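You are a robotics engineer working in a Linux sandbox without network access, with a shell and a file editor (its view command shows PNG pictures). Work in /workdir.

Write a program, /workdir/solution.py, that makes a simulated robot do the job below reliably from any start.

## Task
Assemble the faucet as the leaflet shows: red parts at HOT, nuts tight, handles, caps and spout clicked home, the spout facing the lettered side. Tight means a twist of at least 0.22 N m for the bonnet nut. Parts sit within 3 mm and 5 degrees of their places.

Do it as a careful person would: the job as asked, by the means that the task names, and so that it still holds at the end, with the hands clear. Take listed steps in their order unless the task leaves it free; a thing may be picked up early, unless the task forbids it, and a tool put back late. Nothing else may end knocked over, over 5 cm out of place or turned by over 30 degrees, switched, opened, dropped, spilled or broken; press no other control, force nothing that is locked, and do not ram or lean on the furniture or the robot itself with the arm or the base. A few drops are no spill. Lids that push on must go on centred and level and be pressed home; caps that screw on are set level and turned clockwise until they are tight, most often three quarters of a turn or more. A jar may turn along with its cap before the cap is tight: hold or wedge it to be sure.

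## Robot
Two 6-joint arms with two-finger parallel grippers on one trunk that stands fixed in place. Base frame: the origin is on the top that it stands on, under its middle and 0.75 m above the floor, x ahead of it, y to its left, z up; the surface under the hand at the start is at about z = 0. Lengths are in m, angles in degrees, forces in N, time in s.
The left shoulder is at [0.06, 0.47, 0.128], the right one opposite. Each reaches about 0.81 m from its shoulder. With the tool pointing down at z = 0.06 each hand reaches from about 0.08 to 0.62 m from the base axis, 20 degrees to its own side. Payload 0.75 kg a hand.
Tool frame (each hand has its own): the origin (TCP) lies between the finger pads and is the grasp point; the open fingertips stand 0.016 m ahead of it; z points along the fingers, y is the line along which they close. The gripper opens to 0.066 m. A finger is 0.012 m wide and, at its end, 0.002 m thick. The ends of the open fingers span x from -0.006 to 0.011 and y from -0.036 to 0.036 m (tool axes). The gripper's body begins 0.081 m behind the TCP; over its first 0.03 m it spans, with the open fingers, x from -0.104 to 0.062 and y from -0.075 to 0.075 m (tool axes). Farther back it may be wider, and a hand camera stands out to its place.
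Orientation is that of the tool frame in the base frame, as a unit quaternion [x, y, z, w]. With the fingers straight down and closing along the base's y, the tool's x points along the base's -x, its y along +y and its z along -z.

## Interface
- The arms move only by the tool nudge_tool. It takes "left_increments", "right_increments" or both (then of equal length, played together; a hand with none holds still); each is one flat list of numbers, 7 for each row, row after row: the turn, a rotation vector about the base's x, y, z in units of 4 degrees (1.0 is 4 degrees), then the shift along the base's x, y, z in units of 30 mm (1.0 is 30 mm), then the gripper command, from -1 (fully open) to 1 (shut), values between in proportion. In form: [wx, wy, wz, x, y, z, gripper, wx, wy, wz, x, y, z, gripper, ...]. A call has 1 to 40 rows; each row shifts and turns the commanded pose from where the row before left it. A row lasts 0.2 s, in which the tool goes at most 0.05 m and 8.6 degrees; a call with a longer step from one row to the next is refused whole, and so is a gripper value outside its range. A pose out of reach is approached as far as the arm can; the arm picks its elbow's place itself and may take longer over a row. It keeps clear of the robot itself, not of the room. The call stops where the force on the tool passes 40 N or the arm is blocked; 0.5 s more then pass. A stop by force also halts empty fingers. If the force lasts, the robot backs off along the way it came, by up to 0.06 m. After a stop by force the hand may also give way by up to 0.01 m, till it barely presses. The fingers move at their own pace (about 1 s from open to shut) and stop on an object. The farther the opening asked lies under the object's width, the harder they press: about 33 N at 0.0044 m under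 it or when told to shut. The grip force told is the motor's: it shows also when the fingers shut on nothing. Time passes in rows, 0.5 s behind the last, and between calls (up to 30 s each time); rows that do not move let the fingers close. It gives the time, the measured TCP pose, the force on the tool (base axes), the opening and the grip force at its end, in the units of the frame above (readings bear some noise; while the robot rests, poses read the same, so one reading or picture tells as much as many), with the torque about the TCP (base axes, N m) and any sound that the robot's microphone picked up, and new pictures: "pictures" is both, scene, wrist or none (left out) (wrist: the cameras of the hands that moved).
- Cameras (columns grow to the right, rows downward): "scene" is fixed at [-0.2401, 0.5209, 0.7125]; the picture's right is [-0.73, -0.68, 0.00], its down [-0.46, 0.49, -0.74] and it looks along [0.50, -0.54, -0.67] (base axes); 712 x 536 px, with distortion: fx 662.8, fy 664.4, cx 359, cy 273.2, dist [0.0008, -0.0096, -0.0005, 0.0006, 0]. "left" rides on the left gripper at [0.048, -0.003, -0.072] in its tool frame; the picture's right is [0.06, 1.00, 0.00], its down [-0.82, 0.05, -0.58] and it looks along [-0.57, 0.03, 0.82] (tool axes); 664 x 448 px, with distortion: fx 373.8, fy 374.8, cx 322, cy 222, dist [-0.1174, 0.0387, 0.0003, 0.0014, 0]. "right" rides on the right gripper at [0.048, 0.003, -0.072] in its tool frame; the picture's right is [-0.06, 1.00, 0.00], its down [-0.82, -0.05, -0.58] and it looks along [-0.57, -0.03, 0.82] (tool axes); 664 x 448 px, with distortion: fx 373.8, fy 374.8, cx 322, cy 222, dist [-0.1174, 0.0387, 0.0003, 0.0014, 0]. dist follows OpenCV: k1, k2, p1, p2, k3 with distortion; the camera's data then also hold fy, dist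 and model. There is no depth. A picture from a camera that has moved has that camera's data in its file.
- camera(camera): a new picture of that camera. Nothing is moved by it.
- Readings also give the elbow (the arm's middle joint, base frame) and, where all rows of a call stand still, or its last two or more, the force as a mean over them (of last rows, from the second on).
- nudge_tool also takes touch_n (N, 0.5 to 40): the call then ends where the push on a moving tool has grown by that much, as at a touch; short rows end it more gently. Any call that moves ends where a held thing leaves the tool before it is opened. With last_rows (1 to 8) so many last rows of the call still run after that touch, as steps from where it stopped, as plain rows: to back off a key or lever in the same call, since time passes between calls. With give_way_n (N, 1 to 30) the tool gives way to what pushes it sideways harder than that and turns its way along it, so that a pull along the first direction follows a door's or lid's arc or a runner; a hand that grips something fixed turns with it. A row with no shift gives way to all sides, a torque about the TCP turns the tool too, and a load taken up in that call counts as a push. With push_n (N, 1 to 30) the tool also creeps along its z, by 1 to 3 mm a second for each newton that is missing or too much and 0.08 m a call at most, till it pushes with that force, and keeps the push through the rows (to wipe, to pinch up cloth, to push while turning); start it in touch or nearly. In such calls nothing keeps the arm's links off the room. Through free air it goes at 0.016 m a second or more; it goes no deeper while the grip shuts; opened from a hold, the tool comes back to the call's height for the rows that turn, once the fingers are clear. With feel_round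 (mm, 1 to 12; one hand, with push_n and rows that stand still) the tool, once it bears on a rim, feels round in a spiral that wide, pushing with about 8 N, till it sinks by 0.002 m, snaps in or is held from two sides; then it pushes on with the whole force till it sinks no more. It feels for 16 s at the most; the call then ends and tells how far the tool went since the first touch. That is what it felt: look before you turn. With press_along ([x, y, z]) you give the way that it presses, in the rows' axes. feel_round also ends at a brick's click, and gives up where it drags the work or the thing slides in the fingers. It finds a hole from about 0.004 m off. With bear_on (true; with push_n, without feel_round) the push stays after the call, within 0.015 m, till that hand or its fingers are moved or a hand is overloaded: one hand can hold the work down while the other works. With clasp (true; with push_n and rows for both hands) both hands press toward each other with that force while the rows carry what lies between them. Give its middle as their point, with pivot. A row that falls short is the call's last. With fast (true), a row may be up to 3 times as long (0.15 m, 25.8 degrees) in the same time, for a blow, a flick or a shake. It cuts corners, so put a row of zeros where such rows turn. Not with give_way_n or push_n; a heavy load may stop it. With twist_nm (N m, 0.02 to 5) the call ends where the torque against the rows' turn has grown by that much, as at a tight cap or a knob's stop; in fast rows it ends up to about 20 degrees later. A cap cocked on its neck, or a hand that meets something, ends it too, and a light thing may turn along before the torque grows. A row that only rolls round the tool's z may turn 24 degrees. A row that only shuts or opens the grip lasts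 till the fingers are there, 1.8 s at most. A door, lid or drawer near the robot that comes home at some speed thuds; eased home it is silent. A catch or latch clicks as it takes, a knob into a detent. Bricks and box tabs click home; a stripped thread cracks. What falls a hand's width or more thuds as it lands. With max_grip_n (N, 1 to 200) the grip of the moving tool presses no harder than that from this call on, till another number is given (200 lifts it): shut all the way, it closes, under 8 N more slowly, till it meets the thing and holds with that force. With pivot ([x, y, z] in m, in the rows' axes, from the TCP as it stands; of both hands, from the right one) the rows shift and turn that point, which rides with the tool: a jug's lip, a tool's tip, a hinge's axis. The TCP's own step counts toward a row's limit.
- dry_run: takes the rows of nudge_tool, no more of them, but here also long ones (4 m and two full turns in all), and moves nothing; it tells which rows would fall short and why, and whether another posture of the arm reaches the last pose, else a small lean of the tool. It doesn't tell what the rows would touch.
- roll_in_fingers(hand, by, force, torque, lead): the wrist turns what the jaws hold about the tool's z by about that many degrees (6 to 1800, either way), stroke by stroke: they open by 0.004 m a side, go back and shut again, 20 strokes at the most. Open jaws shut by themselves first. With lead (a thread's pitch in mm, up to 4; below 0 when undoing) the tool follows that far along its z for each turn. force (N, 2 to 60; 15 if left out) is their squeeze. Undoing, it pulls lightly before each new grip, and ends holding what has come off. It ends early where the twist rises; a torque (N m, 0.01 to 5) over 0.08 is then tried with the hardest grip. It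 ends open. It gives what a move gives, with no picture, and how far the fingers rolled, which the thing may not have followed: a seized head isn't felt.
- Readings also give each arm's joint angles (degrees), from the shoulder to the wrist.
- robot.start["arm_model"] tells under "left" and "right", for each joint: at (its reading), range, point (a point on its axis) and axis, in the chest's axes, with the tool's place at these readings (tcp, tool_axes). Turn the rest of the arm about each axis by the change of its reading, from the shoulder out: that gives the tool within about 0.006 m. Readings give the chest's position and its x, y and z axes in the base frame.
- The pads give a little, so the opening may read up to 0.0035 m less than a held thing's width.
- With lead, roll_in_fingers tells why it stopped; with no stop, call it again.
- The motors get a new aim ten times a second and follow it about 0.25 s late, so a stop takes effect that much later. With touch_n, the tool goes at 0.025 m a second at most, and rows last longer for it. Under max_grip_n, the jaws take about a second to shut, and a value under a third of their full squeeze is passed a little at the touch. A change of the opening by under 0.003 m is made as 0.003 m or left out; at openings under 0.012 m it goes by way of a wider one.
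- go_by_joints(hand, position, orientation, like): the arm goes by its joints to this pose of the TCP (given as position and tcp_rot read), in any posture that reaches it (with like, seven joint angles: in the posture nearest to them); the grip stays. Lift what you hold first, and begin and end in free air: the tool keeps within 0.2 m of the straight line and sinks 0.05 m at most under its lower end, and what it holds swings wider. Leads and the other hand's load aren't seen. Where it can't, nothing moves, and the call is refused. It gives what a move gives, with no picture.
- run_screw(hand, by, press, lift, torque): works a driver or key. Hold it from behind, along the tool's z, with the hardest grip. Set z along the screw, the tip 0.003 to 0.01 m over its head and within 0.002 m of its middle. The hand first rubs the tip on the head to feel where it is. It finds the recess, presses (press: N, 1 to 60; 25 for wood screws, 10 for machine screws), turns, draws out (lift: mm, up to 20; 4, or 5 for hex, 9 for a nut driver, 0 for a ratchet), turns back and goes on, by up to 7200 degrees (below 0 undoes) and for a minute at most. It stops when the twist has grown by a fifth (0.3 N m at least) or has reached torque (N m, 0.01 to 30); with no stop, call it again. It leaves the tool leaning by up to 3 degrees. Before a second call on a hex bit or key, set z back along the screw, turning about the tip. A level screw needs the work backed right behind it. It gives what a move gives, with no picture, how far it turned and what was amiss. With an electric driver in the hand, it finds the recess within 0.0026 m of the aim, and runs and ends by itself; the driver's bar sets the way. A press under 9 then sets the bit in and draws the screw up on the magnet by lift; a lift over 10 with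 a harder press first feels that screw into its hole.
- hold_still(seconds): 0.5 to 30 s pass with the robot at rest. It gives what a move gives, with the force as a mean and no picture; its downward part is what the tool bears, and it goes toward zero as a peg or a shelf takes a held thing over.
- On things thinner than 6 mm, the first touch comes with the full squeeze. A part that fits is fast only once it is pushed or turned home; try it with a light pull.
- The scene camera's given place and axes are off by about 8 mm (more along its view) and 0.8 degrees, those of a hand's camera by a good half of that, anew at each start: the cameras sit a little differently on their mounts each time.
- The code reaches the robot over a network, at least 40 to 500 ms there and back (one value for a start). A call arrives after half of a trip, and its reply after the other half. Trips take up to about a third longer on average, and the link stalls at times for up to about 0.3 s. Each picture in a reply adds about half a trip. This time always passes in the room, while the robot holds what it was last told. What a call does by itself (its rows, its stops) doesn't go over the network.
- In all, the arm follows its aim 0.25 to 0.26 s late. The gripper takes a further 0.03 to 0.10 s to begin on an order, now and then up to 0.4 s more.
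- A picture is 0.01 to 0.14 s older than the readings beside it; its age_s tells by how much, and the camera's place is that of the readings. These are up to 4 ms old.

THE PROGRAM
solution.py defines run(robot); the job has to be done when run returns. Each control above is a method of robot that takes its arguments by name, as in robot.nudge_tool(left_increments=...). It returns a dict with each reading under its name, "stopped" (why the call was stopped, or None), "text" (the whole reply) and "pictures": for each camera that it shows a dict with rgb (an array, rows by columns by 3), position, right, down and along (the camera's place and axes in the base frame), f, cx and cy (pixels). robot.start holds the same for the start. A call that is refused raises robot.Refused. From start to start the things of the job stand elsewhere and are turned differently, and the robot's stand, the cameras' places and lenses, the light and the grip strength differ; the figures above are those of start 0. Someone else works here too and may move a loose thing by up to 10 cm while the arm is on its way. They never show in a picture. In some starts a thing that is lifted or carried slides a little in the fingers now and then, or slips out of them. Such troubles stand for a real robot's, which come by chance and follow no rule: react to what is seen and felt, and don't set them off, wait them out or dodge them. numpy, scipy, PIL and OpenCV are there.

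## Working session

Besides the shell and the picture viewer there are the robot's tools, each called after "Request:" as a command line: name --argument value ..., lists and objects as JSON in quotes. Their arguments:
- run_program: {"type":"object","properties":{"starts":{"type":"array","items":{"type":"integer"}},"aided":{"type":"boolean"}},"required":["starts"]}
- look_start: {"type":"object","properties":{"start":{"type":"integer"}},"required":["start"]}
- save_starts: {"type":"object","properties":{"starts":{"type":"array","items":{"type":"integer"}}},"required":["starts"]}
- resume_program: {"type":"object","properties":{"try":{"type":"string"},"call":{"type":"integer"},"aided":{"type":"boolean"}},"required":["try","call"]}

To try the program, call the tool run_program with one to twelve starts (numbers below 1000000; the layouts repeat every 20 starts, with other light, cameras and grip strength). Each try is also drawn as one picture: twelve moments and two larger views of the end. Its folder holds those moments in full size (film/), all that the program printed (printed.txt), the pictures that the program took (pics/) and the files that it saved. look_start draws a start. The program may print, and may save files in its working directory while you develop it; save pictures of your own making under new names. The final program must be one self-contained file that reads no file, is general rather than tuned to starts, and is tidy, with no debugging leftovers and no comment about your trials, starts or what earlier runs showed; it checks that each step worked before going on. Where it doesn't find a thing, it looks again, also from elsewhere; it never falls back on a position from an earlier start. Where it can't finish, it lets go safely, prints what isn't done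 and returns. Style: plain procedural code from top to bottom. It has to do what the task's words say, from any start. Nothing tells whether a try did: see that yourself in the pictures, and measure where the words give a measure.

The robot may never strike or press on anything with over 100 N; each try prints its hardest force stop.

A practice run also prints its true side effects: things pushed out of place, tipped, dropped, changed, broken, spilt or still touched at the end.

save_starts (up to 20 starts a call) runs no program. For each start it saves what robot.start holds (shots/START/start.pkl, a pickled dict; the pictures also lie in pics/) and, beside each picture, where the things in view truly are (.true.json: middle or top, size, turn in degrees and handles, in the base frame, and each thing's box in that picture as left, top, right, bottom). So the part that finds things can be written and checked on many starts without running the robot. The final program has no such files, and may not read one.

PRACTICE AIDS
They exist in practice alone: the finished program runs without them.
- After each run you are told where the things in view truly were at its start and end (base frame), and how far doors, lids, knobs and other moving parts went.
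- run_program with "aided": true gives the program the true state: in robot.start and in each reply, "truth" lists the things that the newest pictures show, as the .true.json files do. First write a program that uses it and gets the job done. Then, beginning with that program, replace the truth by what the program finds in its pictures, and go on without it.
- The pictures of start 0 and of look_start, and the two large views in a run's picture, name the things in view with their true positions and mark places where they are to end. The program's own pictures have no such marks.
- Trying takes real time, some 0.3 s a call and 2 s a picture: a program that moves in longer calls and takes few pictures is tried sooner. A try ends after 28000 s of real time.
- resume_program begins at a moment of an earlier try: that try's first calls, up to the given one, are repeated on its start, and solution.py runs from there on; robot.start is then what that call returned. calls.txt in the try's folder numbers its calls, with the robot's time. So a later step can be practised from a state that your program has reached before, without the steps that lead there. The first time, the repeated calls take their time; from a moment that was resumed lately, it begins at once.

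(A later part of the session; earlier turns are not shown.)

```bash
cd /workdir; cat src/65_plan.py src/70_grasp.py
```

```text
# ---------------------------------------------------------------- planning how to take a part and where to put it

PINCH = np.array([2.0, 0.0, 11.0]) * MM  # the point between the fingertips that meets the part's axis
HOLD = {"valve": (29.5, 13.4), "nut": (8.0, 37.4), "bell": (13.0, 47.0), "sleeve": (12.0, 40.4),
        "handle": (20.0, 20.4), "cap": (7.0, 20.5), "spout": (125.0, 16.0)}  # mm up the axis where it is held, its width there
SEAT = {"valve": 56.0, "nut": 65.0, "bell": 56.5, "sleeve": 56.5, "handle": 96.0, "cap": 118.5, "spout": 60.0}  # mm, of the foot
LEAN = {"valve": 30, "nut": 20, "bell": 30, "sleeve": 30, "handle": 20, "cap": 25, "spout": 56}  # of the tool at mounting
TIPPED = {"valve": 10, "nut": 15, "bell": 10, "sleeve": 10, "handle": 5, "cap": 15, "spout": 0}  # degrees from which it still settles
REGRASP = 7.0  # the cost of putting a part down and taking it again


def turns(kind):
    """The turns about its axis that leave a part looking the same."""
    step = {"handle": 90, "spout": 360}.get(kind, 15)
    return np.array([pose([0, 0, 0], spin(UP, yaw)) for yaw in range(0, 360, step)])


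def grasps(kind):
    """Tool poses in the part's frame; the grasps of one row hold it in the same way."""
    height = HOLD[kind][0]
    holds = [(height + 2 * (kind == "cap") * np.cos(np.radians(pitch)), 45 * (kind == "handle"), pitch) for pitch in range(-180, 180, 5)]
    if kind == "spout":
        holds = [(z, yaw, pitch) for z in (height, 117) for yaw in (0, 180) for pitch in range(-20, 21, 5)]
        holds += [(z, yaw, pitch) for z in (70, 105) for yaw in range(0, 360, 15) for pitch in range(-90, 91, 10)]
    tools = np.array([pose(z * MM * UP, facing(yaw, pitch)) @ pose(-PINCH) for z, yaw, pitch in holds])
    return turns(kind)[None] @ tools[:, None]


def standoff(kind):
    """How far the hand keeps off before a grasp, and lifts after it."""
    return 0.033 if kind == "spout" else 0.05


def opening_for(kind):
    return min(OPEN, (HOLD[kind][1] + 20) * MM)


def strain(hand, poses):
    """How awkward each tool pose is for the arm; infinite where it cannot take it."""
    q, possible, elbow, wrist = postures(hand, poses)
    shoulder = S.arm[hand].points[1]
    tilt = np.degrees(np.arccos(np.clip(-poses[:, 2, 2], -1, 1)))
    cost = (np.maximum(np.linalg.norm(wrist - shoulder, axis=1) - 0.47, 0) / 0.04) ** 2 + (tilt / 25) ** 2
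    cost += (q[:, 3] / 1.2) ** 2 + (np.maximum(0.7 - q[:, 4], 0) / 0.2) ** 2 + (q[:, 5] / 2.4) ** 4
    cost += np.maximum(2 - np.minimum(q - LIMITS[:, 0], LIMITS[:, 1] - q).min(1) / 0.04, 0) ** 2
    return np.where(possible & (tilt < 57) & (SIDE[hand] * (elbow[:, 1] - shoulder[1]) < ELBOW_OUT), cost, np.inf), elbow, wrist


def grasp_costs(hand, part, T, tools):
    """The cost of each tool pose for taking or leaving the part when it is at T, with the ways there and away."""
    flat = tools.reshape(-1, 4, 4)
    stops = [flat, flat @ pose(-standoff(part.kind) * UP), pose(standoff(part.kind) * UP) @ flat]
    cost = np.mean([strain(hand, poses)[0] for poses in stops], 0)
    for other, failed in S.spoilt:
        apart = (flat - failed)[:, :3] / [0.4, 0.4, 0.4, 0.03]
        cost += 4 * (other == hand) * np.exp(-(apart ** 2).sum((1, 2)))
    live = np.isfinite(cost)
    solids = obstacles(without=[part])
    if part.kind == "spout":
        line = apply(T, spout_line())
        solids = np.r_[solids, [rod(a, b, 9 * MM) for a, b in zip(line[2:], line[3:])], part_solids(new_part("spout", T))[:1]]
    solids = solids[[gaps(one[None], np.array([[*T[:3, 3], 0.0]]))[0] < 0.3 for one in solids]]
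    own = hand_balls(opening_for(part.kind))
    own[-len(PALM_BALLS):, 3] += 0.005
    for poses in stops * bool(live.any()):
        elbow, wrist = strain(hand, poses[live])[1:]
        centres = np.concatenate([own[:, :3] @ poses[live, :3, :3].transpose(0, 2, 1) + poses[live, None, :3, 3],
                                  (0.7 * wrist + 0.3 * elbow)[:, None]], 1)
        balls = np.c_[centres.reshape(-1, 3), np.tile([*own[:, 3], 0.05], len(centres))]
        room = gaps(solids, balls).reshape(len(centres), -1).min(1)
        floor = np.minimum(gaps(S.boards, balls), balls[:, 2] - balls[:, 3]).reshape(len(centres), -1).min(1)
        cost[live] += (np.maximum(0.012 - room, 0) / 0.006) ** 2 + (np.maximum(0.003 - floor, 0) / 0.002) ** 2
        cost[live] += np.where((room < 0.002) | (floor < -0.001), np.inf, 0)
    return cost.reshape(tools.shape[:-2])


def seat_pose(kind, boss):
    """Where a part belongs; the spout's arc points to the lettered side."""
    return S.body @ pose(BOSS[boss] * [1, 1, 0] + SEAT[kind] * MM * UP, spin(UP, 180))


def spots(part, count):
    """Level, free places that both arms reach, the best first and well apart."""
    x, y = np.mgrid[0.12:0.48:0.012, -0.36:0.36:0.012]
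    points = np.c_[x.ravel(), y.ravel(), np.zeros(x.size)]
    foot = STACKS[part.kind][0][0] * MM + 0.008
    room = gaps(obstacles(without=[part]), np.c_[points + 0.02 * UP, np.full(x.size, foot)])
    edge = board_gap(points)
    points[:, 2] = 2 * BOARD[2] * (edge < 0)
    leans = np.array([pose(0.04 * UP, facing(yaw, pitch)) for yaw in range(-90, 91, 45) for pitch in (-25, -12, 0, 12, 25)])
    tools = (np.array([pose(point) for point in points])[:, None] @ leans).reshape(-1, 4, 4)
    costs = [np.minimum(strain(hand, tools)[0].reshape(len(points), -1).min(1), 15) for hand in HANDS]
    cost = sum(costs) + (np.maximum(0.05 - room, 0) / 0.02) ** 2
    chosen = []
    for k in np.argsort(cost):
        if room[k] > 0.006 and abs(edge[k]) > foot and all(np.linalg.norm(points[k] - other) > 0.033 for other in chosen):
            chosen.append(points[k])
    return chosen[:count]


def roomy_spots(part, count):
    """Level places with room all round, where the part can lie and be taken from any side."""
    x, y = np.mgrid[0.15:0.45:0.02, -0.5:0.5:0.02]
    points = np.c_[x.ravel(), y.ravel(), np.zeros(x.size)]
    room = gaps(obstacles(without=[part]), np.c_[points + 0.02 * UP, np.zeros(x.size)])
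    edge = board_gap(points)
    points[:, 2] = 2 * BOARD[2] * (edge < 0)
    span = np.hypot(points[:, 0] - 0.06, np.abs(points[:, 1]) - 0.47)
    cost = np.abs(span - 0.38) - 2 * np.minimum(room, 0.1) + 0.3 * np.linalg.norm(points - middle(part), axis=1)
    chosen = []
    for k in np.argsort(cost):
        if room[k] > 0.04 and abs(edge[k]) > 0.035 and all(np.linalg.norm(points[k] - other) > 0.06 for other in chosen):
            chosen.append(points[k])
    return chosen[:count]


def lying(part):
    """Poses in which the part could be laid on its side."""
    poses = []
    for point in roomy_spots(part, 3):
        for yaw in range(0, 360, 45):
            R = spin(UP, yaw) @ spin([1, 0, 0], 90)
            T = pose(point - R[:, 2] * MIDDLE[part.kind] * MM, R)
            poses.append(shifted(T, (point[2] - lowest(part.kind, T)) * UP))
    return poses


def rests(part):
    """Poses in which the part could be put down on the way; the spout stands only in its boss."""
    toppled = part.pose[2, 2] < 0.7
    if part.kind == "spout":
        poses = [seat_pose("spout", "middle") @ pose([0, 0, 0], spin(UP, yaw)) for yaw in range(0, 360, 20)]
    else:
        poses = [pose(point, spin(UP, yaw)) for point in spots(part, 12) + roomy_spots(part, 3 * toppled)
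                 for yaw in ((0, 30, 60) if part.kind == "handle" else (0,))]
    if part.pose[2, 2] < -0.7:
        poses += [pose(point + STACKS[part.kind][-1][2] * MM * UP, facing(0)) for point in roomy_spots(part, 3)]
    return poses + (lying(part) if toppled else [])


def tippings(kind):
    """The tilts at which a part may be let go on the table, each with its cost."""
    return [(tilt, (tilt / 7) ** 2) for tilt in range(-TIPPED[kind], TIPPED[kind] + 1, 5)]


def plan(part, boss):
    """The next move for a part: the hand, its grasp in the part's frame and where to put it (None: on the boss)."""
    tools = grasps(part.kind)
    upright = -tools[:, 0, 2, 2] > np.cos(np.radians(LEAN[part.kind] + 0.1))

    def costs(T):
        return np.array([grasp_costs(hand, part, T, T @ tools) for hand in HANDS])

    first, last = costs(grounded(part)), np.where(upright, 2 * costs(seat_pose(part.kind, boss)).min(2), np.inf)
    stops = [] if (first.min(2) + last).min() < last.min() + REGRASP else rests(part)
    taking = np.array([costs(T).min(2) for T in stops] + [last])
    leaving = np.min([np.roll(taking, tilt // 5, 2) + cost for tilt, cost in tippings(part.kind)], 0)
    leaving[-1], ahead = last, np.r_[np.full(len(stops), np.inf), 0.0]
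    for _ in range(3):
        ahead[:-1] = REGRASP + ((taking[:-1, None] + leaving[None]).min((2, 3)) + ahead).min(1)
    total = first.min(2) + leaving + ahead[:, None, None]
    stop, k, row = np.unravel_index(total.argmin(), total.shape)
    if not np.isfinite(total.min()):
        return None
    return SimpleNamespace(hand=HANDS[k], grasp=tools[row, first[k, row].argmin()], stop=(stops + [None])[stop], cost=total.min())


# ---------------------------------------------------------------- taking parts and putting them down

def backed(T, distance):
    """Tool pose T drawn back along the fingers."""
    return T @ pose(-distance * UP)


def tool_yaw(T):
    return heading(np.cross(T[:3, 1], UP))


def other_hand(hand):
    return HANDS[1 - HANDS.index(hand)]


def name_of(part):
    return " ".join(filter(None, (part.colour, part.kind)))


def forget(part):
    """Strike a part from the known ones, so that it is looked for again."""
    S.parts = [other for other in S.parts if other is not part]
    S.last_seen = middle(part)


def alike(kind, T, model):
    """Of the poses in which the part looks as it does at T, the one turned most like the model."""
    if kind in ("handle", "spout"):
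        return max(T @ turns(kind), key=lambda other: other[:3, 0] @ model[:3, 0])
    return pose(T[:3, 3], swing(model[:3, 2], T[:3, 2]) @ model[:3, :3])


def refit(part, views):
    """Correct a loose part's pose from fresh views, or strike it from the known ones if it is not there."""
    poses = [part.pose]
    if part.kind == "cap":
        poses.append(part.pose @ pose(2 * MIDDLE["cap"] * MM * UP, spin([1, 0, 0], 180)))
    if part.kind == "spout" or abs(part.pose[2, 2]) < 0.7:
        poses += [pose(middle(part), spin(UP, yaw)) @ pose(-middle(part)) @ part.pose for yaw in (-12, -8, -4, 4, 8, 12)]
    ranked = scan(views, lambda eye: part_edges(part.kind, part.colour, eye), poses, square_grid(0.012, 0.002), 4)
    found = best_fit(part.kind, part.colour, [T for _, T in ranked[:3]], views, (14, 9, 6, 4, 3, 3))
    say("refit", name_of(part), round(found.share, 2), dpose(part.pose, found.pose), "tilt", round(angle(found.pose[:3, 2], UP)), pose_truth(found))  #dev
    for view in views: shot("refit", view, [outline(view, part.kind, part.colour, found.pose)])  #dev
    if found.share < SURE[part.kind]:
        forget(part)
        S.phantoms.append(part)
        raise Trouble("the %s is not where it was" % name_of(part))
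    part.pose = alike(part.kind, found.pose, part.pose)


def see_held(hand, view):
    """Measure how the held part sits in the fingers; it may have slid along the pads."""
    arm = S.arm[hand]
    inner = SimpleNamespace(**vars(view))
    inner.camera = camera_mount(hand)
    kind, colour = arm.held.kind, arm.held.colour
    hinge = pose(apply(arm.first_grip, MIDDLE[kind] * MM * UP) if kind != "spout" else PINCH)
    firm = new_part(kind, arm.first_grip, colour)
    firm.share = fit_part(firm, [inner], (12, 8, 5, 3, 3), [2 * MM, 0.3 * MM, 0.7 * MM, 0.02, 0.03, 0.05])
    firm.evidence += 0.2 * abs(firm.evidence) + 6
    poses = [hinge @ pose([0, 0, z], spin([0, 1, 0], tilt)) @ inverse(hinge) @ arm.first_grip
             for z in (-0.003, 0, 0.003, 0.006, 0.009) for tilt in (-36, -24, -12, 0, 12, 24, 36)]
    fits = [firm]
    for _, T in scan([inner], lambda eye: part_edges(kind, colour, eye), poses, np.outer(np.arange(-4, 5), [1.5 * MM, 0, 0]), 4)[:3]:
        fits.append(new_part(kind, T, colour))
        fits[-1].share = fit_part(fits[-1], [inner], (12, 8, 5, 3, 3), [4 * MM, 0.3 * MM, 4 * MM, 0.02, 0.2, 0.1])
    best = max(fits, key=lambda fit: fit.evidence)
    say("held", round(best.share, 2), "firm" if best is firm else "LOOSE", dpose(arm.first_grip, best.pose), [round(f.evidence) for f in fits], ft(hand), held_truth(hand, best.pose))  #dev
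    shot("held", view, [outline(view, kind, colour, view.tool @ best.pose)])  #dev
    if abs(arm.width - HOLD[kind][1] * MM) > 0.005 or best.share < 0.6 * SURE[kind]:
        raise Trouble("the %s does not sit right in the fingers" % name_of(arm.held))
    arm.grip, arm.first_grip = best.pose, arm.first_grip if best is firm else best.pose


def approach(part, move):
    """Bring the open hand before the part and see it from there; whether the planned grasp still suits."""
    hand, T = move.hand, grounded(part) @ move.grasp
    S.attempt = [(hand, T)]
    park(other_hand(hand))
    S.arm[hand].opening = opening_for(part.kind)
    views = [look_at(hand, apply(T, PINCH), tool_yaw(T), 0.2 + 0.08 * (part.kind == "spout"), turns=(70, -70, 45, -45, 100, -100))]
    travel(hand, backed(T, standoff(part.kind)))
    views = [view for view in views if view is not None] + [look(hand)]
    refit(part, views)
    fit_part(part, views[-1:], (5, 3, 3), [3 * MM, 3 * MM, 1 * MM, 1e-3, 1e-3, 0.03 if part.kind == "handle" else 1e-3])
    change = difference(T, part.pose @ move.grasp)
    return np.linalg.norm(change[:3]) < 0.01 and np.linalg.norm(change[3:]) < np.radians(8)


def take(part, move):
    """Close the fingers on the part, lift it and see how it sits."""
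    hand, arm = move.hand, S.arm[move.hand]
    T = part.pose @ move.grasp
    glide(hand, backed(T, 0.025))
    settle(hand, backed(T, 0.025), 1.5 * MM, 4 * MM)
    glide(hand, backed(T, 0.002), 0.008)
    settle(hand, T, 1 * MM, 1 * MM, tries=6)
    say("at grasp", err(hand, T), ft(hand))  #dev
    if np.linalg.norm(tool_pose(hand)[:3, 3] - T[:3, 3]) > 0.004:
        raise Trouble("the fingers do not get round the %s" % name_of(part))
    set_fingers(hand, 0)
    say("shut", err(hand, T), ft(hand))  #dev
    if abs(arm.width - HOLD[part.kind][1] * MM) > 0.005:
        set_fingers(hand, opening_for(part.kind))
        forget(part)
        S.phantoms.append(part)
        raise Trouble("the fingers missed the %s" % name_of(part))
    grip = inverse(tool_pose(hand)) @ part.pose
    R = swing(grip[:3, 2], grip[:3, 2] * [1, 0, 1]) @ grip[:3, :3]
    centre = apply(move.grasp, PINCH)
    arm.grip = arm.first_grip = pose(apply(grip, centre) * [1, 0, 1] - R @ centre, R)
    arm.held, part.hand, part.boss = part, hand, None
    glide(hand, shifted(T, standoff(part.kind) * UP))
    see_held(hand, look(hand))


def draw_back(hand):
    """Draw the hand a little way off: an empty one along its fingers, a laden one upward."""
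    T = tool_pose(hand)
    goals = [backed(T, 0.045), shifted(T, 0.045 * UP), backed(T, 0.025), shifted(T, 0.025 * UP)]
    for goal in goals if S.arm[hand].held is None else goals[1::2]:
        if posture(hand, goal) is not None:
            glide(hand, goal)
            return


def let_go(hand):
    """Open the fingers where they are and draw them back."""
    arm = S.arm[hand]
    part, arm.held = arm.held, None
    part.pose, part.hand = tool_pose(hand) @ arm.grip, None
    relax(hand)
    set_fingers(hand, max(opening_for(part.kind), min(OPEN, arm.width + 0.012)))
    draw_back(hand)


def best_turn(hand, places, tilts=((0, 0.0),)):
    """Of these places, the poses that look like them and their tilts, the one in which the arm best leaves its part."""
    arm = S.arm[hand]
    rocks = np.array([pose(PINCH, spin([0, 1, 0], tilt)) @ pose(-PINCH) for tilt, _ in tilts])
    tools = np.array([(T @ turns(arm.held.kind) @ inverse(arm.grip))[:, None] @ rocks for T in places])
    costs = np.array([grasp_costs(hand, arm.held, T, poses) for T, poses in zip(places, tools)]) + [cost for _, cost in tilts]
    if not np.isfinite(costs.min()):
        raise Trouble("the %s arm cannot place the %s as it holds it" % (hand, name_of(arm.held)))
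    S.attempt = [(hand, tools[np.unravel_index(costs.argmin(), costs.shape)])]
    return S.attempt[0][1] @ arm.grip


def set_down(hand, place, margin):
    """Lower the held part onto the table from this far above its place, and let go."""
    arm = S.arm[hand]
    T = place @ inverse(arm.grip)
    travel(hand, shifted(T, standoff(arm.held.kind) * UP))
    glide(hand, shifted(T, margin * UP))
    settle(hand, shifted(T, margin * UP), 2 * MM, 3 * MM)
    glide(hand, shifted(T, -0.01 * UP), 0.003, contact=True, touch_n=4)
    say("down", err(hand, T), ft(hand))  #dev
    let_go(hand)


def put_down(hand, place):
    """Carry the held part to a place on the table and set it down there."""
    arm = S.arm[hand]
    part, tilts = arm.held, tippings(arm.held.kind)
    travel(hand, shifted(best_turn(hand, [place], tilts) @ inverse(arm.grip), standoff(part.kind) * UP))
    see_held(hand, look(hand))
    set_down(hand, best_turn(hand, [place], tilts), 0.011)
    part.pose = place
```

```bash
cd /workdir; cat src/75_mount.py src/90_main.py
```

```text
# ---------------------------------------------------------------- mounting parts on the body

WAY_IN = {"valve": (20, 20, 13), "nut": (40, 6.6, 3), "bell": (53.5, 3.5, 2), "sleeve": (23.5, 23.5, 17), "handle": (14, 14, 8),
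          "cap": (3.5, 3.5, 2.8), "spout": (20, 20, 12)}  # mm over its place: clear of all, at the narrow entry, surely inside
PECKS = ([(0, 0), (1.5, 0), (-1.5, 0), (0, 1.5), (0, -1.5)], [(0, 0), (3, 0), (-3, 0), (0, 0), (1.5, 1.5), (-1.5, -1.5)],
         [(1.5, -1.5), (-1.5, 1.5), (0, 3), (0, -3), (0, 0)])  # mm ahead and aside at which the entry is felt for
CLICKS = {"handle": 27, "cap": 24, "spout": 30}  # the hardest push, in N, on the parts that click home
TIP = np.array([2.3, 0.0, 16.3]) * MM  # the end of the shut fingers


def hide_held(view):
    """A copy of the view in which what the hand holds counts as covered."""
    arm = S.arm[view.hand]
    view = SimpleNamespace(**vars(view))
    if arm.held is not None:
        eye = apply(inverse(view.tool @ arm.grip), view.camera[:3, 3])
        pixels = project(view, apply(view.tool @ arm.grip, part_edges(arm.held.kind, arm.held.colour, eye)[:, :3]))
        hull = [cv2.convexHull(np.clip(pixels, -2000, 2000).astype(np.int32))]
        view.covered = cv2.polylines(cv2.fillPoly(view.covered.copy(), hull, 255), hull, True, 255, 9)
    return view


def see_body(view):
    """Correct the body's place, which a push or a person may have changed; whether the view shows it."""
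    view = hide_held(view)
    guesses = [S.body] + [guess for guess in [label_guess(view)] if guess is not None]
    fits = [fit_body(view, guess, reaches, (0.01, 0.01, 1e-4, 1e-3, 1e-3, 0.05))
            for guess in guesses for reaches in ((4, 3, 3), (20, 14, 9, 5, 3, 3))]
    match, share, body = max(fits, key=lambda fit: fit[1] * fit[0].tried)
    marks = match_edges(view, carried(body, landmarks(apply(inverse(body), view.camera[:3, 3]))), 3)
    met = (np.abs(misfit(view, marks, marks.points, 1.0)[0]) < 1.5).sum()
    say("body", round(share, 2), match.tried, "marks", met, marks.tried, dpose(S.body, body))  #dev
    if share < 0.35 or met < max(15, 0.45 * marks.tried):
        shot("nobody", view, [body_outline(view)])  #dev
        return False
    for part in S.parts:
        if part.boss is not None:
            part.pose = body @ inverse(S.body) @ part.pose
    S.body = body
    return True


def find_body(hand):
    """Look for the body from higher up."""
    for x, y in ((0, 0.05), (0, -0.03), (0.07, 0.12), (-0.07, 0.12)):
        view = look_at(hand, apply(S.body, [x, y * SIDE[hand], 0.04]), 0, 0.3)
        if view is not None and see_body(view):
            return
    raise Trouble("the faucet body is not to be seen")


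def peephole(hand, T, target):
    """T moved level, if there is room, so that the camera sees the target past the held part."""
    ray, way = T[:3, :3] @ spin([0, -1, 0], 8.5)[:, 2], target - (T @ camera_mount(hand))[:3, 3]
    aside = shifted(T, way - ray * way[2] / ray[2])
    near = np.linalg.norm(aside[:3, 3] - T[:3, 3]) < 0.07
    return aside if near and free_posture(hand, aside, obstacles(hand), 0.003) is not None else T


def hover(hand, place):
    """Hold the part centred over a place, given in the body's frame; gives the tool pose that seats it there."""
    arm = S.arm[hand]
    clear = WAY_IN[arm.held.kind][0] * MM * UP
    for _ in range(4):
        aimed = best_turn(hand, [S.body @ place]) @ inverse(arm.grip)
        place = inverse(S.body) @ aimed @ arm.grip
        travel(hand, peephole(hand, shifted(aimed, clear + 0.018 * UP), (S.body @ place)[:3, 3] + clear))
        view = look(hand)
        see_held(hand, view)
        if not see_body(view):
            find_body(hand)
            travel(hand, shifted(S.body @ place @ inverse(arm.grip), clear + 0.018 * UP))
        shot("hover", view, [body_outline(view), held_outline(view, hand)])  #dev
        T = S.body @ place @ inverse(arm.grip)
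        if np.linalg.norm(difference(aimed, T) / [0.008, 0.008, 0.008, 0.1, 0.1, 0.1]) < 1:
            glide(hand, shifted(T, clear + 0.011 * UP), 0.01)
            settle(hand, shifted(T, clear + 0.008 * UP), 1 * MM, 3 * MM, arm.grip[:3, 3])
            return T
    raise Trouble("the %s cannot be brought over its place" % name_of(arm.held))


def run_up(hand, T, point, entry):
    """The pose from which the shoulder alone swings this point of the tool through its entry, and the tool square at T."""
    arm = S.arm[hand]
    _, joints, axes = forward(hand, arm.q + arm.error[:6])
    lever = np.cross(axes[1], apply(T, point) - joints[1])[2]
    at, over = (pose(joints[1], spin(axes[1], np.degrees(rise / lever))) @ pose(-joints[1]) @ T for rise in (entry, entry + 0.005))
    return shifted(over, (apply(T, point) - apply(at, point)) * [1, 1, 0])


def sink(hand, T, point, inside, hardest):
    """Lower this point of the tool to where T puts it by strides of the shoulder, pressing only below the height `inside`.

    Gives the height left, infinite if the point slid off sideways, and whether it clicked."""
    arm, lead = S.arm[hand], press_lead(hand)
    sag, drag = leads(hand, arm.q)
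    rest, push, touched = arm.q + sag, 0.0, None
    miss = apply(tool_pose(hand), point) - apply(T, point)
    for stride in range(1, 40):
        command = rest + push * lead
        command[1] = rest[1] + drag[1] + 3 * stride * lead[1]
        reply = send(hand, [command])
        before, miss = miss, apply(tool_pose(hand), point) - apply(T, point)
        held_up = felt(hand) > 4 and before[2] - miss[2] < 0.0012
        say("   sink", round(push), (miss * 1e3).round(1), err(hand, T)[3:], ft(hand))  #dev
        if reply.get("heard") == "snap":
            return miss[2], True
        if miss[2] < inside and felt(hand) > 4:
            push, touched = felt(hand) + 3 * held_up, miss if touched is None else touched
        if touched is not None and np.hypot(*(miss - touched)[:2]) > 0.0035:
            return np.inf, False
        if reply["stopped"] or miss[2] < -0.004 or (held_up and felt(hand) > (hardest if miss[2] < inside else 4.5)):
            break
    return miss[2], False


def seat(hand, place, hardest):
    """Feel the held part onto a place on the body, press it with up to this force and let go."""
    arm = S.arm[hand]
    part, place, highest = arm.held, inverse(S.body) @ place, 0.0
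    clear, entry, inside = np.array(WAY_IN[part.kind]) * MM
    for pecks in PECKS:
        T, foot = hover(hand, place), arm.grip[:3, 3]
        if clear > entry and glide(hand, run_up(hand, T, foot, entry), 0.004, contact=True, touch_n=5)["stopped"]:
            pecks = []
        for peck in pecks:
            aim = shifted(T, spin(UP, tool_yaw(T)) @ [*peck, 0] * MM)
            settle(hand, run_up(hand, aim, foot, entry), 0.5 * MM, 1.5 * MM, foot)
            low = np.clip(highest - entry + inside - 0.001, inside, inside + 0.002)
            height, part.clicked = sink(hand, aim, foot, low, hardest)
            if part.clicked or height < low:
                let_go(hand)
                return
            say("STUCK", peck, round(height * 1e3, 1))  #dev
            relax(hand)
            if height == np.inf:
                break
            highest = max(highest, height)
            glide(hand, shifted(tool_pose(hand), 0.004 * UP))
        glide(hand, shifted(T, (clear + 0.012) * UP), 0.008)
    raise Trouble("the %s does not go onto its place" % name_of(part))


def measure(part):
    """Look at a mounted part from two sides; gives its height over its seat, its lean and its turn."""
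    home = seat_pose(part.kind, part.boss)
    target = apply(home, (STACKS[part.kind][-1][2] - 5 if part.kind != "spout" else 110) * MM * UP)
    hand = min(HANDS, key=lambda hand: np.linalg.norm(tool_pose(hand)[:3, 3] - target))
    yaw, distance = tool_yaw(tool_pose(hand)), 0.25 if part.kind == "spout" else 0.17
    views = [look_at(hand, target, yaw + turn, distance, 10) for turn in (-35, 35)]
    views = [view for view in views if view is not None]
    if not views or not (see_body(views[-1]) or see_body(views[0])):
        raise Trouble("the %s cannot be checked" % name_of(part))
    home, fits = seat_pose(part.kind, part.boss), []
    for height in (0, 3, 6, 10, 15, 20):
        fits.append(new_part(part.kind, pose(home[:3, 3] + height * MM * UP, spin(UP, heading(part.pose[:3, 0]))), part.colour))
        fits[-1].share = fit_part(fits[-1], views, (8, 5, 3, 3), [1.5 * MM, 1.5 * MM, 4 * MM, 0.04, 0.04, 0.15])
    found = max(fits, key=lambda fit: fit.evidence)
    say("measure", name_of(part), round(found.share, 2), dpose(home, alike(part.kind, found.pose, home)), [round(f.evidence) for f in fits], seat_truth(part))  #dev
    for view in views: shot("measure", view, [outline(view, part.kind, part.colour, found.pose)])  #dev
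    if found.share < 0.55 * SURE[part.kind] and not part.clicked:
        forget(part)
        raise Trouble("the %s is not on its place" % name_of(part))
    part.pose = alike(part.kind, found.pose, home)
    return part.pose[2, 3] - home[2, 3], angle(part.pose[:3, 2], UP), wrapped(heading(part.pose[:3, 0]) - heading(home[:3, 0]))


def come_over(part, height, point, pitches, opening):
    """Bring a hand just over a mounted part; gives it and the pose that puts this point of the tool on the axis at this height."""
    for _ in range(3):
        home = seat_pose(part.kind, part.boss)
        tools = np.array([home @ pose(height * MM * UP, facing(yaw, pitch)) @ pose(-point)
                          for yaw in range(0, 360, 15) for pitch in pitches])
        costs = np.array([grasp_costs(hand, part, home, tools) + postures(hand, tools)[0][:, 5] ** 2 for hand in HANDS])
        if not np.isfinite(costs.min()):
            break
        k, turn = np.unravel_index(costs.argmin(), costs.shape)
        hand, grasp = HANDS[k], inverse(S.body) @ tools[turn]
        S.attempt = [(hand, tools[turn])]
        park(other_hand(hand))
        S.arm[hand].opening = opening
        travel(hand, shifted(tools[turn], 0.03 * UP))
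        if see_body(look(hand)):
            return hand, S.body @ grasp
        find_body(hand)
    raise Trouble("no hand gets over the %s" % name_of(part))


def roll(part, height, sense):
    """Roll the nut up to a turn and a half; gives how far, and whether it ended at the torque that counts as tight."""
    hand, T = come_over(part, height + 11, PINCH * [0, 0, 1], [0], 0.056)
    rolled = 0.0
    for _ in range(3):
        glide(hand, backed(T, 0.002), 0.008)
        settle(hand, T, 0.7 * MM, 1.5 * MM)
        reply = S.robot.roll_in_fingers(hand=hand, by=180 * sense, force=20, torque=0.3 if sense > 0 else 0.5, lead=1.5 * sense)
        take_readings(reply)
        S.arm[hand].lead = leads(hand, S.arm[hand].q)[0]
        say("rolled", reply["fingers rolled"], reply["strokes"], err(hand, T), ft(hand))  #dev
        rolled += abs(reply["fingers rolled"])
        set_fingers(hand, 0.056)
        if reply["stopped"]:
            break
    glide(hand, backed(T, 0.03))
    return rolled, "rose to the torque" in (reply["stopped"] or "")


def tighten(part):
    """Roll the nut down until the twist has twice in a row risen to the torque asked for."""
    rolled, stops = 0.0, 0
    for _ in range(9):
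        turned_by, tight = roll(part, max(4.0 - rolled / 240, 0), 1)
        rolled, stops = rolled + turned_by, (stops + 1 if turned_by < 45 else 1) * tight
        if stops == 2:
            return
    raise Trouble("the nut does not come tight")


def press(part):
    """Push a handle or a cap home with the shut fingertips."""
    hand, T = come_over(part, STACKS[part.kind][-1][2], TIP, range(-20, 21, 5), 0.0)
    glide(hand, shifted(T, 0.014 * UP))
    settle(hand, run_up(hand, T, TIP, 0.005), 0.7 * MM, 2 * MM, TIP)
    part.clicked = sink(hand, T, TIP, 0.008, 30)[1]
    relax(hand)
    glide(hand, shifted(T, 0.04 * UP))
    set_fingers(hand, OPEN)


# ---------------------------------------------------------------- the job

STEPS = [("valve", "red", "hot"), ("valve", "blue", "cold"), ("nut", None, "hot"), ("nut", None, "cold"),
         ("sleeve", None, "middle"), ("bell", None, "hot"), ("bell", None, "cold"), ("handle", None, "hot"),
         ("handle", None, "cold"), ("cap", "red", "hot"), ("cap", "blue", "cold"), ("spout", None, "middle")]
NEAR = ((-0.11, 0.28, 0), (0.03, 0.28, 0), (0.16, 0.26, 0), (0.03, 0.13, -90), (0.03, 0.27, -90), (0.02, 0.41, -90))
WIDE = ((-0.12, 0.05, 0), (0.1, 0.05, 0), (-0.12, 0.12, -90), (0.14, 0.12, -90), (0.17, 0.3, -60), (0.1, 0.46, 0), (0.1, 0.44, 60))


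def survey(targets):
    """Pictures of the table from above; each target is x, y and yaw in the body's frame, mirrored for the right hand."""
    views = []
    for hand in HANDS:
        park(other_hand(hand))
        S.arm[hand].opening = OPEN
        views += [look_at(hand, apply(S.body, [x, y * SIDE[hand], 0]), yaw * SIDE[hand], 0.36) for x, y, yaw in targets]
    return [view for view in views if view is not None]


def first_look():
    """Calibrate, and find the boards, the leaflet and the parts."""
    calibrate()
    S.scenery = [solid(S.body @ pose([0, 0, 0.11]), [0.5, 0.6, 0.11]), solid(S.body @ pose([0.4, 0, 0.14]), [0.18, 0.4, 0.14])]
    views = survey(NEAR)
    for view in views:
        calibrate_body(place_camera(view))
    refine_calibration()
    views = [place_camera(view) for view in views]
    find_scenery(views)
    find_parts(views)
    say(calib_str()); say("missing", missing())  #dev


def search():
    """Look for the missing parts, first round the place where one was lost and then everywhere."""
    views = []
    if S.last_seen is not None:
        target = S.last_seen * [1, 1, 0]
        hand = "left" if target[1] > 0 else "right"
        park(other_hand(hand))
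        S.arm[hand].opening = OPEN
        views = [view for view in (look_at(hand, target, yaw * SIDE[hand], 0.36) for yaw in (0, -90)) if view is not None]
        S.last_seen = None
        if views:
            find_parts(views)
    for targets in (NEAR, WIDE):
        if missing():
            views += survey(targets)
            find_parts(views)
    say("after search missing", missing())  #dev


def loose(kind, colour):
    return [part for part in S.parts if (part.kind, part.colour, part.boss) == (kind, colour, None)]


def fetch(kind, colour, boss):
    """Get a part into a hand that can mount it, putting it down and taking it anew as often as that needs."""
    for _ in range(8):
        if not loose(kind, colour):
            search()
        moves = [(plan(part, boss), part) for part in loose(kind, colour)]
        moves = [(move, part) for move, part in moves if move is not None]
        if not moves:
            for part in loose(kind, colour):
                forget(part)
                S.phantoms.append(part)
            raise Trouble("no %s is found within reach" % kind)
        move, part = min(moves, key=lambda pair: pair[0].cost)
        say("PLAN", name_of(part), boss, move.hand, round(move.cost, 1), "tilt", round(angle((part.pose @ move.grasp)[:3, 2], -UP)), "at", (part.pose[:3, 3] * 1e3).round(), "to", None if move.stop is None else (move.stop[:3, 3] * 1e3).round())  #dev
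        if not approach(part, move):
            continue
        take(part, move)
        if move.stop is None:
            return move.hand
        if kind == "spout" and move.stop[2, 2] > 0.9:
            seat(move.hand, move.stop, 6)
        else:
            put_down(move.hand, move.stop)
    raise Trouble("the %s cannot be brought to hand" % kind)


def mount(kind, colour, boss):
    """Do one step of the leaflet, or what is left of it, and check it."""
    part = next((part for part in S.parts if (part.kind, part.boss) == (kind, boss)), None)
    if part is None:
        hand = fetch(kind, colour, boss)
        part = S.arm[hand].held
        seat(hand, shifted(seat_pose(kind, boss), 0.005 * (kind == "nut") * UP), CLICKS.get(kind, 6))
        part.boss = boss
    if kind == "nut":
        tighten(part)
    height, lean, turn = measure(part)
    if kind in ("handle", "cap") and not part.clicked and height < 0.007 and abs(turn) < 4:
        press(part)
        height, lean, turn = measure(part)
    say("RESULT", name_of(part), boss, part.clicked, round(height * 1e3, 1), round(lean, 1), round(turn, 1))  #dev
    if not part.clicked and (height > 0.0025 or lean > 4.5 or kind in CLICKS):
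        for _ in range(2 * (kind == "nut")):
            roll(part, max(height / MM, 3), -1)
        part.boss = None
        raise Trouble("the %s does not sit right" % name_of(part))
    part.done = True


def recover():
    """After trouble: bring the hands into free air, and set down what they still hold."""
    S.spoilt, S.attempt = S.spoilt + S.attempt, []
    for hand, arm in S.arm.items():
        part = arm.held
        if clearance(hand, arm.q, obstacles(hand)) < 0.01:
            relax(hand)
            draw_back(hand)
        if part is None:
            arm.opening = OPEN
            continue
        part.pose = tool_pose(hand) @ arm.grip
        if part.kind == "spout":
            stands = (seat_pose("spout", "middle"), shifted(S.holder, 0.009 * UP))
            seat(hand, best_turn(hand, [T @ pose([0, 0, 0], spin(UP, yaw)) for T in stands for yaw in range(0, 360, 15)]), 6)
        else:
            places = [pose(point) for point in spots(part, 6) + roomy_spots(part, 6)]
            set_down(hand, best_turn(hand, places + lying(part), tippings(part.kind)), 0.03)
            forget(part)


def release():
    """Lower what a hand still holds until it touches, and let go."""
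    for hand, arm in S.arm.items():
        while arm.held is not None:
            T = tool_pose(hand)
            if glide(hand, shifted(T, -0.03 * UP), 0.004, contact=True, touch_n=4)["stopped"] or T[2, 3] < 0.03:
                let_go(hand)


def attempt(action, *arguments):
    """Try an action; gives the trouble that it ran into, if any."""
    try:
        action(*arguments)
    except (Trouble, S.robot.Refused) as trouble:
        say("TROUBLE", trouble, where())  #dev
        return trouble
    return None


def insist(action, *arguments):
    """Try an action until it works, recovering in between; gives the last trouble if it never does."""
    S.spoilt = []
    trouble = attempt(action, *arguments)
    for _ in range(10):
        if trouble is not None:
            trouble = attempt(recover) or attempt(action, *arguments)
    return trouble


def clear_away():
    """Leave both hands empty, open and well away from the work."""
    for hand in HANDS:
        S.arm[hand].opening = OPEN if S.arm[hand].held is None else 0.0
        park(hand)


def run(robot):
    begin(robot)
    trouble = insist(first_look)
    checkpoint("found")  #dev
    work(STEPS, trouble)


def work(left, trouble=None):
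    while left and trouble is None:
        trouble = insist(mount, *left[0])
        if trouble is None:
            left = left[1:]
            checkpoint("step%d" % (len(STEPS) - len(left)))  #dev
    if left:
        if insist(recover) is not None:
            attempt(release)
        print("Stopped, because %s. Not done: %s." % (trouble, ", ".join("%s (%s)" % (kind, boss) for kind, _, boss in left)))
    insist(clear_away)
    say("END", len(left))  #dev
```

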